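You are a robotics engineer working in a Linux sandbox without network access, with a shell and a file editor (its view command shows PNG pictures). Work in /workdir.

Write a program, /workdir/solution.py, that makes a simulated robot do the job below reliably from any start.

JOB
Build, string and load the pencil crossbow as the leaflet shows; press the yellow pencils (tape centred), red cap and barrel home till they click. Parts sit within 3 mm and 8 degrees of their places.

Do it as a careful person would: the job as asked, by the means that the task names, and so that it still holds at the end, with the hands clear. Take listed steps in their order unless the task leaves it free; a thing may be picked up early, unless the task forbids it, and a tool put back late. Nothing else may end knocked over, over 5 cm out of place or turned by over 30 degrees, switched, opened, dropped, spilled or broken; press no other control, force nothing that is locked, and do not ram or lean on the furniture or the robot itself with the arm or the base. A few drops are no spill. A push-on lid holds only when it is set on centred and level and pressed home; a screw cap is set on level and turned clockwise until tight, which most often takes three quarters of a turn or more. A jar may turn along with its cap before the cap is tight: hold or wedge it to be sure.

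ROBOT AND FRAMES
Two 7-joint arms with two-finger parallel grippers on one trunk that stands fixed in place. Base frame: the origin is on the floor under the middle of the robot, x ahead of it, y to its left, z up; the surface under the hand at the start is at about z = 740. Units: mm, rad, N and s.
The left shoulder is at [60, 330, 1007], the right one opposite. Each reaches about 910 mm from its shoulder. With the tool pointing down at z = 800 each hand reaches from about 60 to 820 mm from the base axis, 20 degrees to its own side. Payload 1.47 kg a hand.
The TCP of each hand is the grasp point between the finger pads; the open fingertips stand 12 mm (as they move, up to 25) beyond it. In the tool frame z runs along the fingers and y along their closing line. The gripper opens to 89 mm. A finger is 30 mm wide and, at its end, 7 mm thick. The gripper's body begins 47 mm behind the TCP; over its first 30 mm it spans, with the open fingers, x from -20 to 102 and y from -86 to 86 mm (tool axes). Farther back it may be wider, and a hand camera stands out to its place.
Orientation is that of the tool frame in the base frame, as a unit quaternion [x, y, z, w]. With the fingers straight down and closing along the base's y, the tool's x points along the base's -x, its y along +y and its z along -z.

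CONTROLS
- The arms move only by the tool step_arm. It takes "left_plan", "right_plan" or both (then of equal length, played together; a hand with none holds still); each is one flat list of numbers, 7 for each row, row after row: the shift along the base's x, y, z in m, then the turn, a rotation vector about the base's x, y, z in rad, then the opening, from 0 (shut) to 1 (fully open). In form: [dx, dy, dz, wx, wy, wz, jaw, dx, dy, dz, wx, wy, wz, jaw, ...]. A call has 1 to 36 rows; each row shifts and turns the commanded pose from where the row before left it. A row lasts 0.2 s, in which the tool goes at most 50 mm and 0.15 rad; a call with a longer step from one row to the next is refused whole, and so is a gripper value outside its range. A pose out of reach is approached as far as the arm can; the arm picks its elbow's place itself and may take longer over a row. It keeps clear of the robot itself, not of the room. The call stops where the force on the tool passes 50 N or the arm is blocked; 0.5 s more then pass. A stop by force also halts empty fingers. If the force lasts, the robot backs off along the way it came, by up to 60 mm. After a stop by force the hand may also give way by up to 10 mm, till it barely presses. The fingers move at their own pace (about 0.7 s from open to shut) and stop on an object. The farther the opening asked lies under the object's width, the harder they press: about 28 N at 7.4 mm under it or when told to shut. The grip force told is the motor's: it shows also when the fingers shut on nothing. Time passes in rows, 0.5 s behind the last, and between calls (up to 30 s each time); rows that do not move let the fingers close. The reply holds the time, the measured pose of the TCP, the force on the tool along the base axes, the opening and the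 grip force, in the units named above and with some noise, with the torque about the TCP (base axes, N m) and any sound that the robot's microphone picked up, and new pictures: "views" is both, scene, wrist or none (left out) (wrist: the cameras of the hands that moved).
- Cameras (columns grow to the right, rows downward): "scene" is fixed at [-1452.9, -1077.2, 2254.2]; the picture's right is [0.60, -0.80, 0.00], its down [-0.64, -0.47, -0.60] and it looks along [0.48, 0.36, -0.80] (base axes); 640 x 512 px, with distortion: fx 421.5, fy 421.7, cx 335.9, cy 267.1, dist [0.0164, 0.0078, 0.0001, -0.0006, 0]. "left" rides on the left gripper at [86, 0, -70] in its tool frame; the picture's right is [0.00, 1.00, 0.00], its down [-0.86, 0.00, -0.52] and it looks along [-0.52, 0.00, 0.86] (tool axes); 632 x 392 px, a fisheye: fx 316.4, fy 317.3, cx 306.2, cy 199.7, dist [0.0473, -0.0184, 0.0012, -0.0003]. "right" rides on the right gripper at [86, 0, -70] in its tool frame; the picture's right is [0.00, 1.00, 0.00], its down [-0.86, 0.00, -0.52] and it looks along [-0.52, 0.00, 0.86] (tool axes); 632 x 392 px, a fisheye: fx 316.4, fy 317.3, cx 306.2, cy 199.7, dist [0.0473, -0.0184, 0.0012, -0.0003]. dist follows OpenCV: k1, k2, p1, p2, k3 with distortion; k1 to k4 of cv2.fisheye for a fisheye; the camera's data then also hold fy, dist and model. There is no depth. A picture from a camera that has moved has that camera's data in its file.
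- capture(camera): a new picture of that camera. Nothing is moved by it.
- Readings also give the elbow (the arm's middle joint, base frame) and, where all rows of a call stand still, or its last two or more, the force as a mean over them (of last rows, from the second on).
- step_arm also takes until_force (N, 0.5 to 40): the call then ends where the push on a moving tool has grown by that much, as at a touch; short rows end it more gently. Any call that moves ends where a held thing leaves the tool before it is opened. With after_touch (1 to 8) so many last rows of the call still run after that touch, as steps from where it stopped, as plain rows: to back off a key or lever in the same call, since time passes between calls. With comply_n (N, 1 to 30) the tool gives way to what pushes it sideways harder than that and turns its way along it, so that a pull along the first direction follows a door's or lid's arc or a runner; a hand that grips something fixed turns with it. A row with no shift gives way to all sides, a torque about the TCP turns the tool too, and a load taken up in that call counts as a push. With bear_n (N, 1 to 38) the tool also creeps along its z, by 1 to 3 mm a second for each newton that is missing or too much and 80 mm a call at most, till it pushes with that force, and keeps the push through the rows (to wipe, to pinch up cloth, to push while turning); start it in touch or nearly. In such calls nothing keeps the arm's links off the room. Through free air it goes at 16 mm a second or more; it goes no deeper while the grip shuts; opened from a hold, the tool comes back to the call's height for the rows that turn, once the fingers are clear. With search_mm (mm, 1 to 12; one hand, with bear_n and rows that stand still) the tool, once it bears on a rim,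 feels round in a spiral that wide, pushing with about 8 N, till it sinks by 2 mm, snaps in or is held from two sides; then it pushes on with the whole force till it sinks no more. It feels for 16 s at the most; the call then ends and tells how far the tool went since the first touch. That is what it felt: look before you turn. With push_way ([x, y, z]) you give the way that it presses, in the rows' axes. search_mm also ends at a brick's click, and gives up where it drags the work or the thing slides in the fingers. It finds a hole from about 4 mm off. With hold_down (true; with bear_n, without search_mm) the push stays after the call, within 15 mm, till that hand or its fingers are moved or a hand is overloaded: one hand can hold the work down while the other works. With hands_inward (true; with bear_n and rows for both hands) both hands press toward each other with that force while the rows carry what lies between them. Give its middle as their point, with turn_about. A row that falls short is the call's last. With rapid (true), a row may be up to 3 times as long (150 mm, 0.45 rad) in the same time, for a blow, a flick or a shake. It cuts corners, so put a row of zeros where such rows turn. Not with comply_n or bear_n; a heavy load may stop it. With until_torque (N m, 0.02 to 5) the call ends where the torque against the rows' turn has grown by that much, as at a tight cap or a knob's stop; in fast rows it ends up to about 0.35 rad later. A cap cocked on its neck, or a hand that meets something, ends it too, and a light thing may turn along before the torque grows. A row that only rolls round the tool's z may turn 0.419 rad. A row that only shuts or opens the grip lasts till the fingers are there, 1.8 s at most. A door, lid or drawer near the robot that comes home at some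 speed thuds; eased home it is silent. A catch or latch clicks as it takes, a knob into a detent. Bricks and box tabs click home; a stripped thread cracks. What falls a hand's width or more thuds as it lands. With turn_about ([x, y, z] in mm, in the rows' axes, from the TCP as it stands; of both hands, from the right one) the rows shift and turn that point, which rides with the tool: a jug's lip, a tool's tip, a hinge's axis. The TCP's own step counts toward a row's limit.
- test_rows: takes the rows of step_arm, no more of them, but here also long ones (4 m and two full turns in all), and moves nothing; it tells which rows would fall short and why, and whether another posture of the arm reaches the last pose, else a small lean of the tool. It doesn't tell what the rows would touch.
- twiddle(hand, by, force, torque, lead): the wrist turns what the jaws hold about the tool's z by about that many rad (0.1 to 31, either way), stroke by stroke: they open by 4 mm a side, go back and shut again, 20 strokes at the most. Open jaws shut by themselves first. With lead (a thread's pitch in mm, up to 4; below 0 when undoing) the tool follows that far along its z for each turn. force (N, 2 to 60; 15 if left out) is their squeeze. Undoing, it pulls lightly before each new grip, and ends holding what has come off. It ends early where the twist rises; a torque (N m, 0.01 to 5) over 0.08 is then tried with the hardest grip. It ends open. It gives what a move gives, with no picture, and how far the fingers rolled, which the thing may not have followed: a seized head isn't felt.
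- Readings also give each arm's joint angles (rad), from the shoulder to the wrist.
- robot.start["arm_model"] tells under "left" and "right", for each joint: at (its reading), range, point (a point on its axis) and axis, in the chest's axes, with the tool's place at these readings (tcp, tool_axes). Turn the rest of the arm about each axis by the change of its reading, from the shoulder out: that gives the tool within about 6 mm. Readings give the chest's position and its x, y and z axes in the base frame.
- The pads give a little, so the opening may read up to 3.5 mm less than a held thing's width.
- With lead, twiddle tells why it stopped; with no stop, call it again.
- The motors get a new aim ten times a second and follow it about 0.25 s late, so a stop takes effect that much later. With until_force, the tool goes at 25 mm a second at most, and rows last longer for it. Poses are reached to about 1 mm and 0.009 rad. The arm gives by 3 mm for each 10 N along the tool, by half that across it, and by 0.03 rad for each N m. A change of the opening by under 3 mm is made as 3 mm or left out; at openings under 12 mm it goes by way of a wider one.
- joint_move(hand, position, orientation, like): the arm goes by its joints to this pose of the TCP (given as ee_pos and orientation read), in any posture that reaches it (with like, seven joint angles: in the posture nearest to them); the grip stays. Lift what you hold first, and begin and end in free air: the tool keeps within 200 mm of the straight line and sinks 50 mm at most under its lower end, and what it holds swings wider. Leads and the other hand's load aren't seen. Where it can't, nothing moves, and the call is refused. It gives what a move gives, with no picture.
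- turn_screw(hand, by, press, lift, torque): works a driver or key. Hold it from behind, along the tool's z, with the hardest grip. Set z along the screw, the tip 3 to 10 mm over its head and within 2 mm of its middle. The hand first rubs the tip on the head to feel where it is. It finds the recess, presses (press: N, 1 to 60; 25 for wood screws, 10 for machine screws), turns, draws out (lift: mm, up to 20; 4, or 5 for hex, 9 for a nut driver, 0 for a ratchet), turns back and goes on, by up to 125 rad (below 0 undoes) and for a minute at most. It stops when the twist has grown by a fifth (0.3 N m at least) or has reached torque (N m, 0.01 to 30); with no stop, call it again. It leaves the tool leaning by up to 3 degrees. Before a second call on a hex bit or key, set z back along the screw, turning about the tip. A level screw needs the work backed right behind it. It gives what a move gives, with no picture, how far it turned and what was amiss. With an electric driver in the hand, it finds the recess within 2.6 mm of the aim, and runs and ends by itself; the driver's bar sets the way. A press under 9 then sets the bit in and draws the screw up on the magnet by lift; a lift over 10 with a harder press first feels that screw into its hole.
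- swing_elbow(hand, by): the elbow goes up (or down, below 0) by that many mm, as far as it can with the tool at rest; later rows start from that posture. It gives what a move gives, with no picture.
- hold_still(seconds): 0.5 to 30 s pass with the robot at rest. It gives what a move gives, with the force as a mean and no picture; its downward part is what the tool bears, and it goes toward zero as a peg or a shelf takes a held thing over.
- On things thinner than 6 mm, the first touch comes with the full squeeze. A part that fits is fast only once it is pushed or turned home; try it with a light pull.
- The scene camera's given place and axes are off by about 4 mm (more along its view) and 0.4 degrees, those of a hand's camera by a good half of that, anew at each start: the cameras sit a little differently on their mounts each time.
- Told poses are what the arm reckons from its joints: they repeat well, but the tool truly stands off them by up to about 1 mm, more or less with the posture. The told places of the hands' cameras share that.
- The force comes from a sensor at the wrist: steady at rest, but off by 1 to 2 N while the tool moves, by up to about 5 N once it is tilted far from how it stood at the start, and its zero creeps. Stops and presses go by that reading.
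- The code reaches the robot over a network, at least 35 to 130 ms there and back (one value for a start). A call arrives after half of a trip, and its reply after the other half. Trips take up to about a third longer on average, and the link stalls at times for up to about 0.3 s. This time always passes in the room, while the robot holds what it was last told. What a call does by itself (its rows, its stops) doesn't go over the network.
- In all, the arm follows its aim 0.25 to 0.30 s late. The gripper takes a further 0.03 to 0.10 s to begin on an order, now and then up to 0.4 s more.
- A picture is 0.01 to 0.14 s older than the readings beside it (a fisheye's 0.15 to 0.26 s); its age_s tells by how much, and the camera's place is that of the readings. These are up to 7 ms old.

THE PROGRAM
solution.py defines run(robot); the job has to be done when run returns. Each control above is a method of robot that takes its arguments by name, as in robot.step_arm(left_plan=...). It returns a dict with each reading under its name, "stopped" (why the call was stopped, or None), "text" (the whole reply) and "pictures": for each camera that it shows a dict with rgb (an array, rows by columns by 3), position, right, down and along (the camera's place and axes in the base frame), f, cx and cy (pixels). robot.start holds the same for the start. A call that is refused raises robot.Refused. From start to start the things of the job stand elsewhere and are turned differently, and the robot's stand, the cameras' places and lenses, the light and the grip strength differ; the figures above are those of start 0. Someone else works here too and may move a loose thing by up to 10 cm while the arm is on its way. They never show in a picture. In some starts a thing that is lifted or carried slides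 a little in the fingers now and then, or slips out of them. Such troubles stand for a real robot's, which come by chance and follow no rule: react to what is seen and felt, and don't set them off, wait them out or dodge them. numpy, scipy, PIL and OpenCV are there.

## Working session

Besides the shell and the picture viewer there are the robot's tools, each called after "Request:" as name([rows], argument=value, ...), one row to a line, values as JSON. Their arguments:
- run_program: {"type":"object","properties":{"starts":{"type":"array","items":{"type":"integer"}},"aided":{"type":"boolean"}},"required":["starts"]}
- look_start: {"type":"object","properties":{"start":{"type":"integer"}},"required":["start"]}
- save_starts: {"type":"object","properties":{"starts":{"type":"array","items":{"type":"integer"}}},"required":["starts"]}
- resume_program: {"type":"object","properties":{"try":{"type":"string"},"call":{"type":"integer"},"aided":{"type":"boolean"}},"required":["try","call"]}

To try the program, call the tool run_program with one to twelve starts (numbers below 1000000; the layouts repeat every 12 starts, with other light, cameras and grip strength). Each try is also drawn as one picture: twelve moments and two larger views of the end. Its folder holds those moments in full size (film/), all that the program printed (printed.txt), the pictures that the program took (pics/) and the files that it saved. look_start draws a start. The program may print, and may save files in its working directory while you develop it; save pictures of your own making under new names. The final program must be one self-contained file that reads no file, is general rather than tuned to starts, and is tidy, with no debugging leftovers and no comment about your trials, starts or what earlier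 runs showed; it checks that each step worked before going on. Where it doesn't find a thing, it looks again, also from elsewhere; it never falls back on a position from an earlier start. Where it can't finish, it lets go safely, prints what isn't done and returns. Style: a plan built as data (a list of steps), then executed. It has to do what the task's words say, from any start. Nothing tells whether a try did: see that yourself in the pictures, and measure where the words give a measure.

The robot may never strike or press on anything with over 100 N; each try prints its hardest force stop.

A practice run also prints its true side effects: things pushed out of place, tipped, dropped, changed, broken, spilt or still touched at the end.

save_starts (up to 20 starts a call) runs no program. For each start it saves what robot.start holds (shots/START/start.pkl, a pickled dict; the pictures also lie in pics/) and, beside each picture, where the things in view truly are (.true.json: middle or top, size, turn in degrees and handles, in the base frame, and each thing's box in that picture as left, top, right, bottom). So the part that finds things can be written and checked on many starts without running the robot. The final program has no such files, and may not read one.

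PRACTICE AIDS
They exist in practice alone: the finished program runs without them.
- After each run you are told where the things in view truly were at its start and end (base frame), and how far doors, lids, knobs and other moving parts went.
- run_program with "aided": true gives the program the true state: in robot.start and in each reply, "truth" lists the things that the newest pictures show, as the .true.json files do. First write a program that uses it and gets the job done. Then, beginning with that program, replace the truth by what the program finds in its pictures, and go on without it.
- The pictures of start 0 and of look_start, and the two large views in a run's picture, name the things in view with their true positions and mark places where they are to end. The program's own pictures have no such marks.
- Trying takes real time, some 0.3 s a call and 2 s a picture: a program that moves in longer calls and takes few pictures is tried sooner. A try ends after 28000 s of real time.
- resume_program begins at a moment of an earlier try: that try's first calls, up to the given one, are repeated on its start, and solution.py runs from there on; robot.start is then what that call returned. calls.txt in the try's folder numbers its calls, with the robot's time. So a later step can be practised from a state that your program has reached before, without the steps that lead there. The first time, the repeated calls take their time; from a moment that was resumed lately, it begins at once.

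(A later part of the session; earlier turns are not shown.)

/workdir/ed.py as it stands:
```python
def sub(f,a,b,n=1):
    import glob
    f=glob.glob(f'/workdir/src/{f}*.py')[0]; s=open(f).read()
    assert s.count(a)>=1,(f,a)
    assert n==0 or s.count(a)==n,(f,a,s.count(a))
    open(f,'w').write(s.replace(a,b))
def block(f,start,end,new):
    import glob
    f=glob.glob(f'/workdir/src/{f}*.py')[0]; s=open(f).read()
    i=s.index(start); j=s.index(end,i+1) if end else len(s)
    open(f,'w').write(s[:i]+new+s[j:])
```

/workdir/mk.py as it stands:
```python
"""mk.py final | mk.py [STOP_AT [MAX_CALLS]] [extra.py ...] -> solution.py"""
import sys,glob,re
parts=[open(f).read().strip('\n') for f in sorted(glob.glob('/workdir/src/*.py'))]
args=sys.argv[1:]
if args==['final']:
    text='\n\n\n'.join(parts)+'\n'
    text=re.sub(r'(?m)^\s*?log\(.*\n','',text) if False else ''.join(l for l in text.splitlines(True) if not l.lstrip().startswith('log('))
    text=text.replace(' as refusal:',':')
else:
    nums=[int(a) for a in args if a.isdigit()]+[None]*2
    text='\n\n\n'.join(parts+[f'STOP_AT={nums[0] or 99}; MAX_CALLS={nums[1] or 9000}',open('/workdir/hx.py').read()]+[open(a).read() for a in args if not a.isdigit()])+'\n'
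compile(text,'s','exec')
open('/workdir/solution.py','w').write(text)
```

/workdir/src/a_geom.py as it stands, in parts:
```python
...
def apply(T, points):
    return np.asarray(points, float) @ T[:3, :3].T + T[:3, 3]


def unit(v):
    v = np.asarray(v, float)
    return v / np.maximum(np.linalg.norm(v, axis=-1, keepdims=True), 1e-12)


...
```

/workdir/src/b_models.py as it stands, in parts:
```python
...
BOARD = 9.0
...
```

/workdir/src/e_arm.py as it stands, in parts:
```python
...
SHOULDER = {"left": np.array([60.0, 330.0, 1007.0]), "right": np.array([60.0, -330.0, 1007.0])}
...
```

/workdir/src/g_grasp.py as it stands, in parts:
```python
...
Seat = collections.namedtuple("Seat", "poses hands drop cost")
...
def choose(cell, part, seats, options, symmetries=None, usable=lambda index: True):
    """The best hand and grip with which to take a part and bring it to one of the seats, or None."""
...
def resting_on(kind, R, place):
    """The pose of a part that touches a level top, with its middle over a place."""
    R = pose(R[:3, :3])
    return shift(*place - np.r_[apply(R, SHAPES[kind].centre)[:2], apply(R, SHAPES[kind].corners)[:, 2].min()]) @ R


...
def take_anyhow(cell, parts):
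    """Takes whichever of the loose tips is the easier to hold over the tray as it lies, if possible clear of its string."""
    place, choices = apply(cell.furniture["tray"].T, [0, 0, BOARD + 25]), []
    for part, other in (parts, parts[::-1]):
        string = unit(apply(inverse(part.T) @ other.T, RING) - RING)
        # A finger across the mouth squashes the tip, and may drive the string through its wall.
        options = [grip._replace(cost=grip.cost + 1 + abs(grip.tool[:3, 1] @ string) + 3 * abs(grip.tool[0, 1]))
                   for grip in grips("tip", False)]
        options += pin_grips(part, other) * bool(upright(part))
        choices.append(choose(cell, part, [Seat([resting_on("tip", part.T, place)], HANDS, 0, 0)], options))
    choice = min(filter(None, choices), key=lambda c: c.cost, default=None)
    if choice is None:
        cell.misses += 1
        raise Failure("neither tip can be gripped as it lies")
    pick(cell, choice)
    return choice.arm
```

```bash
cd /workdir && export OMP_NUM_THREADS=1 && cat > q.py <<'EOF'
from ed import *
sub('g','''    place, choices = apply(cell.furniture["tray"].T, [0, 0, BOARD + 25]), []
    for part, other in (parts, parts[::-1]):
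''','''    place, choices = apply(cell.furniture["tray"].T, [0, 0, BOARD + 60]), []
    for part, other in (parts, parts[::-1]):
        seats = [Seat([resting_on("tip", part.T, place + beyond * unit((place - SHOULDER[hand]) * [1, 1, 0]))], (hand,), 0, cost)
                 for hand in HANDS for beyond, cost in ((120, 0), (0, 2))]
''')
sub('g','''choices.append(choose(cell, part, [Seat([resting_on("tip", part.T, place)], HANDS, 0, 0)], options))''','''choices.append(choose(cell, part, seats, options))''')
EOF
python dry.py from=12 0 1 2 3 4 5 6 7 8 9 10 11 > /tmp/dry_before.txt 2>&1 &
sleep 1; wait; tail -40 /tmp/dry_before.txt; cat dry.py | head -80
```

```text
== layout 0 calls 304 picks l1.8 l1.8 r1.7 l1.0 r1.9 l0.6 warn [] t 7
== layout 1 calls 290 picks r2.1 l1.9 r2.1 r0.7 r1.9 l0.3 warn [] t 5
== layout 2 calls 292 picks r2.1 l1.9 r1.9 r1.2 r1.9 r0.3 warn [] t 5
== layout 3 calls 289 picks r0.0 l1.8 r1.1 l0.5 r2.6 l0.3 warn [] t 6
== layout 4 calls 306 picks r1.9 l1.8 r1.0 r1.1 r1.9 l0.3 warn [] t 6
== layout 5 calls 285 picks r3.6 l2.0 r1.2 l1.3 r3.4 l0.9 warn [] t 8
== layout 6 calls 287 picks r0.0 l1.8 r2.0 l1.0 r1.9 l0.3 warn [] t 5
== layout 7 calls 293 picks r2.4 l1.8 r1.8 l1.4 r2.1 l0.4 warn [] t 6
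FAILURE the string can't be led that way straighten>comb>carry_slowly
== layout 8 calls 306 picks l3.8 l1.8 r1.1 l0.8 r1.9 r0.3 warn [] t 7
== layout 9 calls 297 picks r2.4 l1.8 r1.1 r0.1 r1.9 l0.3 warn [] t 4
== layout 10 calls 293 picks r0.0 l1.8 r0.9 r1.3 r1.9 l0.3 warn [] t 4
== layout 11 calls 300 picks l2.2 l1.8 r1.5 r0.9 r1.9 r0.3 warn [] t 5
"""dry.py [-v] [from=K] S... : kinematic dry run of the plan, perception patched out"""
from p1 import *
import traceback, copy
args=sys.argv[1:]; dev.VERB='-v' in args
FROM=int(([a[5:] for a in args if a.startswith('from=')] or [12])[0]); SEED=int(([a[5:] for a in args if a.startswith('seed=')] or [0])[0]); RESET='reset' in args
G=dev.__dict__
class Refused(Exception): pass
class Robot:
    Refused=Refused
    def __init__(s,k):
        s.start=pickle.load(open(f'/workdir/shots/{k}/start.pkl','rb')); s.rep={k:v for k,v in s.start.items() if k!='pictures'}; s.n=0; s.warn=[]
    def put(s,h,T,jaw=None):
        s.rep=dict(s.rep); a=s.cell.arms[h]; q=a.chain.posture(T)
        s.rep[h+'_ee_pos']=T[:3,3]; s.rep[h+'_orientation']=Rotation.from_matrix(T[:3,:3]).as_quat()
        if q is not None: s.rep[h+'_joint angles']=q
        if jaw is not None: s.rep[h+'_opening']=jaw*89 if jaw else s.width
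    def walk(s,h,plan):
        T=s.cell.arms[h].reading(); out=[]
        for r in np.reshape(plan,(-1,7)): T=nudged(T,np.r_[r[:3]*1000,r[3:6]]); out.append(T)
        return out,r[6]
    def hard(s,h,Ts):
        a=s.cell.arms[h]; last=a.joints()[6]
        for T in Ts:
            w=apply(T,[0,0,-WRIST])-SHOULDER[h]
            if np.linalg.norm(w)>REACH+8: return 'far'
            q=a.chain.posture(T)
            if q is not None:
                if abs(q[6]-last)>3.5: return 'wrist'
                last=q[6]
    def step_arm(s,until_force=None,bear_n=None,hold_down=None,push_way=None,**kw):
        s.n+=1; (k,plan),=kw.items(); h=k[:-5]; Ts,jaw=s.walk(h,plan); stop=None
        names=[f.name for f in traceback.extract_stack()]
        if until_force and names[-4] in('hold_jig','push_home') and np.linalg.norm(plan[:3])<0.0011: Ts=Ts[:5]; stop='touch'
        if until_force and names[-4]=='push_home' and until_force>10: s.cell.rig.clicks+=1
        if s.hard(h,Ts): s.warn.append((s.hard(h,Ts),names[-6:-3]))
        s.put(h,Ts[-1],jaw); s.rep['stopped']=stop; return s.rep
    def test_rows(s,**kw):
        s.n+=1; (k,plan),=kw.items(); h=k[:-5]; why=s.hard(h,s.walk(h,plan)[0])
        if why: log('   # short',why)
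        return {'text':'short' if why else 'every row is in reach'}
    def joint_move(s,hand,position,like,orientation):
        s.n+=1; s.put(hand,pose(Rotation.from_quat(orientation).as_matrix(),position)); s.rep['stopped']=None; return s.rep
Arm.look=lambda s:None
def study(s,guess,arm):
    pass
def mo(s,g,v,r):
    g.score=.8; g.merit=2; return g
Cell.make_out=mo; Cell.survey=lambda s,keep=None:None
Cell.refit=lambda *a,**k:True; G['string_shows']=lambda *a:1
G['last_look']=lambda *a:np.zeros(3); G['sight_load']=lambda *a:None
_pick=pick
def pk(cell,choice,*a,**k):
    cell.rig.robot.width=choice.grip.width; cell.rig.robot.picks.append(f'{choice.arm.hand[0]}{choice.cost:.1f}'); _pick(cell,choice,*a,**k)
G['pick']=pk
_st=stand_twin
def st(cell,arm,R,place):
    o=_st(cell,arm,R,place); o.T=ring_at(turn(EZ,rng.uniform(0,360)),apply(o.T,RING)+np.r_[rng.normal(0,7,2),0])
    if RESET and place[2]>760 and not hasattr(cell,'once'): cell.once=1; o.T=resting_on('tip',turn(EX,90),place)
    return o
G['stand_twin']=st
def ent(cell,arm,name,thread):
    for T in stations(cell,name): arm.move(holding(arm,T))
G['enter']=ent
PUSHED=[a[7:].replace('_',' ') for a in args if a.startswith('pushed=')]
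def ver(cell,arm,name):
    part=cell.built[name]; cell.inspect(arm,goal(cell,name)[:3,3],ROD_VIEWS if part.kind in('yellow','green') else CHECK_VIEWS)
    if name in PUSHED and not hasattr(part,'done') and name not in cell.pushed and (part.kind!='band' or name.replace('band','tip') in cell.built):
        cell.pushed.append(name); part.T=goal(cell,name)@shift({'band':8,'barrel':3}.get(part.kind,-3))
    part.score=.8; return part
G['examine']=ver
def sl(cell,arm,T,thread): arm.move(holding(arm,T))
G['slide']=sl
_free=Cell.free
def fr(s,arm,poses,margin):
    ok=_free(s,arm,poses,margin)
    if not ok and margin<6:
        r=[s.room(arm,T,arm.opening(),margin,arm.load) for T in poses]; k=int(np.argmin(r)); T=poses[k]
        who=[(b.kind,i) for b in s.bodies() for i,m in enumerate([Body(sh,T) for sh in hand_shapes(arm.opening())]+[Body(arm.load.shape,T@arm.load.T)]) if gap(m,b,margin)<margin]
        print('      not free',k,'of',len(poses),round(r[k],1),who,apply(inverse(s.jig()),T[:3,3]),[f.name for f in traceback.extract_stack()][-5:-3])
    return ok
```

```bash
cd /workdir && export OMP_NUM_THREADS=1 && python q.py && python dry.py from=12 0 1 2 3 4 5 6 7 8 9 10 11 2>&1 | tail -30; grep -n "can't be led" -B12 runs/034_start191/log.txt | cut -c1-220 | head -80; grep -n "can't be led" -B8 runs/034_start180/log.txt | cut -c1-220
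```

```text
== layout 0 calls 304 picks l1.8 l1.8 r1.7 l1.0 r1.9 l0.6 warn [] t 7
== layout 1 calls 290 picks r2.0 l1.9 r2.1 r0.7 r1.9 l0.3 warn [] t 5
== layout 2 calls 292 picks r2.1 l1.9 r1.9 r1.2 r1.9 r0.3 warn [] t 5
== layout 3 calls 289 picks r0.0 l1.8 r1.1 l0.5 r2.6 l0.3 warn [] t 6
== layout 4 calls 306 picks r1.9 l1.8 r1.0 r1.1 r1.9 l0.3 warn [] t 6
== layout 5 calls 285 picks r3.6 l2.0 r1.2 l1.3 r3.4 l0.9 warn [] t 7
== layout 6 calls 287 picks r0.0 l1.8 r2.0 l1.0 r1.9 l0.3 warn [] t 4
== layout 7 calls 293 picks r2.4 l1.8 r1.8 l1.4 r2.1 l0.4 warn [] t 5
== layout 8 calls 291 picks r4.8 l1.8 r2.2 r0.3 r1.9 r0.3 warn [] t 7
== layout 9 calls 299 picks r2.4 l1.8 r1.1 r0.1 r1.9 l0.3 warn [] t 4
== layout 10 calls 293 picks r0.0 l1.8 r0.9 r1.3 r1.9 l0.3 warn [] t 4
== layout 11 calls 290 picks r2.3 l1.8 r1.5 r0.9 r1.9 r0.3 warn [] t 4
368- 673       sight tip 0.96 [ 394.19 -114.64  759.  ]
369- 673       fit tip [ 395.26 -106.79  764.28] tilt 4 [0.77 0.61 2.18] True
370- 673    studied tip [ 380.95 -162.76  762.97] tilt 0.0 yaw 111.4 0.72 
371- 673    choose tip 12688 4248 1 1 left cost 0.10 w 6.2 open 17.2 drop 0.0 tip [-5.45  0.   13.99] lean 4>4 yaw -104>-104 seatcost 0.0
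372- 673    choose tip 12688 4412 1 1 left cost 0.01 w 6.2 open 17.2 drop 0.0 tip [-5.45 -0.   13.99] lean 0>0 yaw 76>76 seatcost 0.0
373- 682    last look [-0.25  0.01  0.   -0.02 -0.02 -0.04] 0.78 0.72
374- 689    picked [-0.02  0.2   0.38  0.39 -0.13 -0.37] opening 5.7 width 6.2 force [-0.3  0.  -0.5]
375- 701       sight tip 0.99 [ 404.98 -209.4   759.  ]
376- 701       fit tip [ 405.15 -202.95  763.6 ] tilt 0 [0.82 0.56 2.15] True
377- 701    stood (array([11.47,  5.45, 14.6 ]), 0, 155, np.float64(0.82), '')
378- 702    # left hand would fall short: row 11 (row 11: the arm is stretched; short by 24.0 mm and 0.0 rad; no clear posture reaches the last pose from here; it does with the tool turned by [-0.227, -0.14, 0.0] r
379- 704    # left hand would fall short: row 11 (row 11: the arm is stretched; short by 28.0 mm and 0.0 rad; no clear posture reaches the last pose from here; it does with the tool turned by [-0.227, -0.14, 0.0] r
380: 704 FAILURE the string can't be led that way straighten>comb>carry_slowly
--
400- 744       sight tip 0.89 [ 347.   -167.64  745.  ]
401- 744       fit tip [ 351.22 -164.49  763.16] tilt 0 [0.76 0.55 2.05] True
402- 744    studied tip [ 376.26 -204.32  762.91] tilt 0.3 yaw 122.4 0.73 
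403- 744    choose tip 12688 4424 1 1 left cost 0.01 w 6.2 open 17.2 drop 0.0 tip [-5.45  0.   13.99] lean 0>0 yaw 123>123 seatcost 0.0
404- 744    choose tip 12688 4410 1 1 left cost 0.01 w 6.2 open 17.2 drop 0.0 tip [-5.45  0.   13.99] lean 0>0 yaw 123>123 seatcost 0.0
405- 753    last look [ 0.13  0.19  0.    0.03 -0.01 -0.05] 0.78 0.73
406- 760    picked [-0.11 -0.1  -0.06  0.47 -0.05 -0.05] opening 5.7 width 6.2 force [-0.3 -0.2  0.1]
407- 772       sight tip 0.85 [ 408.27 -197.52  745.  ]
408- 772       fit tip [ 401.79 -196.65  763.57] tilt 0 [0.8  0.56 2.06] True
409- 772    stood (array([ 7.82, 11.88, 14.56]), 0, 122, np.float64(0.8), '')
410- 773    # left hand would fall short: row 9 (row 9: the arm is stretched; short by 24.0 mm and 0.0 rad; no clear posture reaches the last pose from here; it does with the tool turned by [-0.227, -0.14, 0.0] rad
411- 775    # left hand would fall short: row 9 (row 9: the arm is stretched; short by 27.0 mm and 0.0 rad; no clear posture reaches the last pose from here; it does with the tool turned by [-0.227, -0.14, 0.0] rad
412: 775 FAILURE the string can't be led that way straighten>comb>carry_slowly
514-1092       sight tip 0.42 [275.92 191.32 815.  ]
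515-1092       fit tip [269.19 221.86 780.11] tilt 0 [0.81 0.56 2.15] True
516-1092    studied tip [269.19 221.86 780.11] tilt 0.0 yaw 168.6 0.81 
517-1092    choose tip 168 336 2 1 right cost 0.72 w 6.2 open 17.2 drop 0.0 tip [-5.45  0.   13.99] lean 0>0 yaw -110>-23 seatcost 0.0
518-1101    last look [-0.26  0.14  0.    0.01  0.02  0.03] 0.75 0.81
519-1108    picked [ 0.03  0.05 -0.66  0.32 -0.06  0.02] opening 5.5 width 6.2 force [-0.2  0.2  0. ]
520-1111    # right hand would fall short: row 5, 6, 7, 8 (row 5: the arm would meet the other arm; short by 5.0 mm and 0.035 rad; another posture of the arm reaches the last pose)
521-1113    # right hand would fall short: row 2, 3, 4, 5 (row 2: the arm would meet the other arm; short by 4.0 mm and 0.035 rad; another posture of the arm reaches the last pose)
522:1113 FAILURE the string can't be led that way second_tip>set_waiting>lead>carry_slowly
```

```bash
cd /workdir && grep -n "def follow" -B2 -A60 src/f_cell.py | head -130; sed -n 505,545p runs/034_start180/log.txt | cut -c1-240
```

```text
76-    # ------------------------------------------------------------ travel
77-
78:    def follow(self, arm, path, margin=14, **pace):
79-        """Goes along straight legs, if they are free and in reach. Tells whether it got to their end."""
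80-        if not self.free(arm, between(arm.stances(path), 12, 0.1), margin) or not arm.reaches(path):
81-            return False
82-        arm.move(*path, rest=2, **pace)
83-        self.check_load(arm)
84-        return arm.at(path[-1])
85-
86-    def glide(self, arm, target):
87-        here = arm.tool()
88-        near = apart(here, target)[0] < 200 or arm.load
89-        low = max(here[2, 3], target[2, 3], TABLE + 80)
90-        paths = [[lifted(arm.hand, here, z), lifted(arm.hand, target, z), target] for z in low + np.array([0, 20, 40, 70, 110])]
91-        return any(self.follow(arm, path) for path in [[target]] * bool(near) + paths)
92-
93-    def swing(self, arm, target):
94-        for z in TABLE + np.array([140, 210, 290]):
95-            start, end = lifted(arm.hand, arm.tool(), z), lifted(arm.hand, target, z)
96-            joints = arm.chain.posture(end)
97-            if joints is None:
98-                continue
99-            if not arm.at(start):
100-                arm.move(start)
101-                self.check_load(arm)
102-            if self.free(arm, [arm.chain.forward(q)[0] for q in np.linspace(arm.joints(), joints, 40)], 25):
103-                arrived = arm.swing(end, joints)
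104-                self.check_load(arm)
105-                if arrived:
106-                    return self.follow(arm, [target])
107-        return False
108-
109-    def travel(self, arm, target, opening=None):
110-        """Takes a hand through free air to a pose: by the joints where it is far, but low down with a load."""
111-        other = self.rig.other(arm)
112-        if self.holder is None and target is not PARK[arm.hand]:
113-            self.park(other)
114-        if opening is not None and opening < arm.jaw and self.room(arm, arm.tool(), opening) > 3:
115-            arm.set_jaw(opening)
116-        distance, degrees = apart(arm.tool(), target)
117-        ways = [self.glide, self.swing] if arm.load or distance < 250 and degrees < 45 else [self.swing, self.glide]
118-        if not any(way(arm, target) for way in ways):
119-            log("   no direct way", stance(arm.tool()), stance(target))
120-            if not self.swing(arm, PARK[arm.hand]) or not any(way(arm, target) for way in ways):
121-                self.misses += 1
122-                raise Failure(f"the {arm.hand} hand found no way to its aim")
123-        if opening is not None:
124-            arm.set_jaw(opening)
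125-
126-    def park(self, arm):
127-        if not arm.at(PARK[arm.hand]):
128-            self.travel(arm, PARK[arm.hand])
129-
130-    def check_load(self, arm):
131-        """Where the load has left the fingers, notes where to look for it."""
132-        if arm.load and arm.opening() < 0.5 * arm.width:
133-            part, arm.load = Part(arm.load.kind, arm.tool() @ arm.load.T), None
134-            part.T = raised(part.T, TABLE + 15 - part.middle()[2])
135-            self.loose.append(part)
136-            raise Failure(f"the {part.kind} slipped out of the fingers")
137-
138-    # ------------------------------------------------------------ looking
1071 STEP confirm right band 0 1381.2
1077       refit jig 0.79 596 0
1077       moved jig [-0.39  0.01 -0.    0.    0.    0.06]
1077    verify right band [-0.25 -0.23  0.26 -0.13 -0.62 -0.16] [0.77, 0.77] [1.52, 1.52] 
1077 CHECKPOINT 17 cpu 206 rss 295 06:43
1077 STEP second_tip left tip 0 1385.5
1092       refit jig 0.79 977 0
1092       moved jig [ 0.39  0.4   0.    0.   -0.   -0.02]
1092       sight tip 0.96 [272.92 224.32 766.  ]
1092       sight tip 0.42 [275.92 191.32 815.  ]
1092       fit tip [269.19 221.86 780.11] tilt 0 [0.81 0.56 2.15] True
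1092    studied tip [269.19 221.86 780.11] tilt 0.0 yaw 168.6 0.81 
1092    choose tip 168 336 2 1 right cost 0.72 w 6.2 open 17.2 drop 0.0 tip [-5.45  0.   13.99] lean 0>0 yaw -110>-23 seatcost 0.0
1101    last look [-0.26  0.14  0.    0.01  0.02  0.03] 0.75 0.81
1108    picked [ 0.03  0.05 -0.66  0.32 -0.06  0.02] opening 5.5 width 6.2 force [-0.2  0.2  0. ]
1111    # right hand would fall short: row 5, 6, 7, 8 (row 5: the arm would meet the other arm; short by 5.0 mm and 0.035 rad; another posture of the arm reaches the last pose)
1113    # right hand would fall short: row 2, 3, 4, 5 (row 2: the arm would meet the other arm; short by 4.0 mm and 0.035 rad; another posture of the arm reaches the last pose)
1113 FAILURE the string can't be led that way second_tip>set_waiting>lead>carry_slowly
1113 STEP second_tip left tip 1 1436.3
1115    # right hand would fall short: row 2, 3, 4, 5 (row 2: the arm would meet the other arm; short by 4.0 mm and 0.035 rad; another posture of the arm reaches the last pose)
1117    # right hand would fall short: row 2, 3, 4, 5 (row 2: the arm would meet the other arm; short by 4.0 mm and 0.035 rad; another posture of the arm reaches the last pose)
1134       refit jig 0.77 903 0
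1134       moved jig [ 0.12 -0.17  0.    0.   -0.   -0.07]
1134       sight tip 0.96 [265.28 219.03 759.  ]
1134       fit tip [272.64 214.54 779.8 ] tilt 0 [0.72 0.48 1.97] True
1134    studied tip [272.64 214.54 779.8 ] tilt 0.0 yaw -109.0 0.72 
1134    choose tip 168 336 1 1 right cost 0.03 w 6.2 open 17.2 drop 0.0 tip [-5.45 -0.   13.99] lean 0>0 yaw -110>-106 seatcost 0.0
1143    last look [ 0.56  0.22  0.    0.02 -0.02  0.  ] 0.75 0.72
1150    picked [-0.78  0.15  0.63 -0.12 -0.22  0.15] opening 5.5 width 6.2 force [-0.1  0.2  0.2]
1160    lowered [-0.12  0.58 -0.21 -0.32 -0.04  0.05] touch
1176       refit jig 0.76 1010 0
1176       moved jig [ 0.18  0.32  0.    0.   -0.    0.11]
1176       sight tip 0.98 [281.79 263.28 780.  ]
1176       sight tip 0.39 [296.79 287.28 808.  ]
1176       fit tip [276.29 268.61 780.08] tilt 0 [0.78 0.54 2.1 ] True
1176    studied tip [276.29 268.61 780.08] tilt 0.0 yaw -109.2 0.78 
1176    choose tip 4188 795 13 2 right cost 1.32 w 23 open 34 drop 0.0 tip [ 0.  0. -4.] lean 0>0 yaw -109>175 seatcost 0.0
1185    last look [ 0.48  0.08  0.   -0.03 -0.09 -0.01] 0.74 0.78
1191    picked [ 0.13 -0.14 -0.03 -0.19 -0.13  0.07] opening 23.0 width 23 force [0.1 0.3 0.4]
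1195    hold 4.7 [ 52.   -68.    33.48] [244.33  80.74 794.77   0.13  -0.51   0.    -0.  ]
1202    held [-0.04 -0.23 -0.18  0.18 -0.79 -0.1 ] [ 1.9  5.9 31.6]
```

```bash
cd /workdir && export OMP_NUM_THREADS=1 && cp -r src bak/src_n && python mk.py final && wc -l solution.py && grep -nE "log\(|TRUTH|DESCRIBE|WHERE|open\(|pickle|truth|/workdir|start ?[0-9]|trial|debug" solution.py; awk 'length>140' solution.py | wc -l; python -m pyflakes solution.py 2>&1 | head; python -c "import solution; print('ok')"; grep -n "print(" solution.py; head -40 solution.py; ls resume.txt 2>/dev/null
```

```text
2651 solution.py
652:    logs = np.log(cv2.GaussianBlur(view.rgb.astype(np.float32), (0, 0), 0.8) + 4)
0
python3.13: No module named pyflakes
ok
2639:            print("While standing back:", failure)
2647:            print(f"Stopped because {trouble}. Not done:", "; ".join(f"{a.__name__} {n}" for a, n in PLAN[number:]))
2650:        print("The crossbow is built, strung and loaded.")
"""Builds, strings and loads the pencil crossbow.

Every part is found by fitting a solid model of it to the edges in the pictures of the hand cameras.
Lengths are in mm, angles in degrees unless they are rotation vectors, and poses are 4 x 4 matrices.
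"""
import collections
import functools
import itertools

import cv2
import numpy as np
from scipy.spatial import ConvexHull, cKDTree
from scipy.spatial.transform import Rotation

HANDS = ("left", "right")
EX, EY, EZ = np.eye(3)


class Failure(Exception):
    """A step that could not be done."""


# ---------------------------------------------------------------- poses

def pose(rotation=None, place=(0, 0, 0)):
    T = np.eye(4)
    if rotation is not None:
        T[:3, :3] = rotation
    T[:3, 3] = place
    return T


def shift(x=0.0, y=0.0, z=0.0):
    return pose(None, (x, y, z))


def rotation(vector):
    return cv2.Rodrigues(np.array(vector, float))[0]


resume.txt
```

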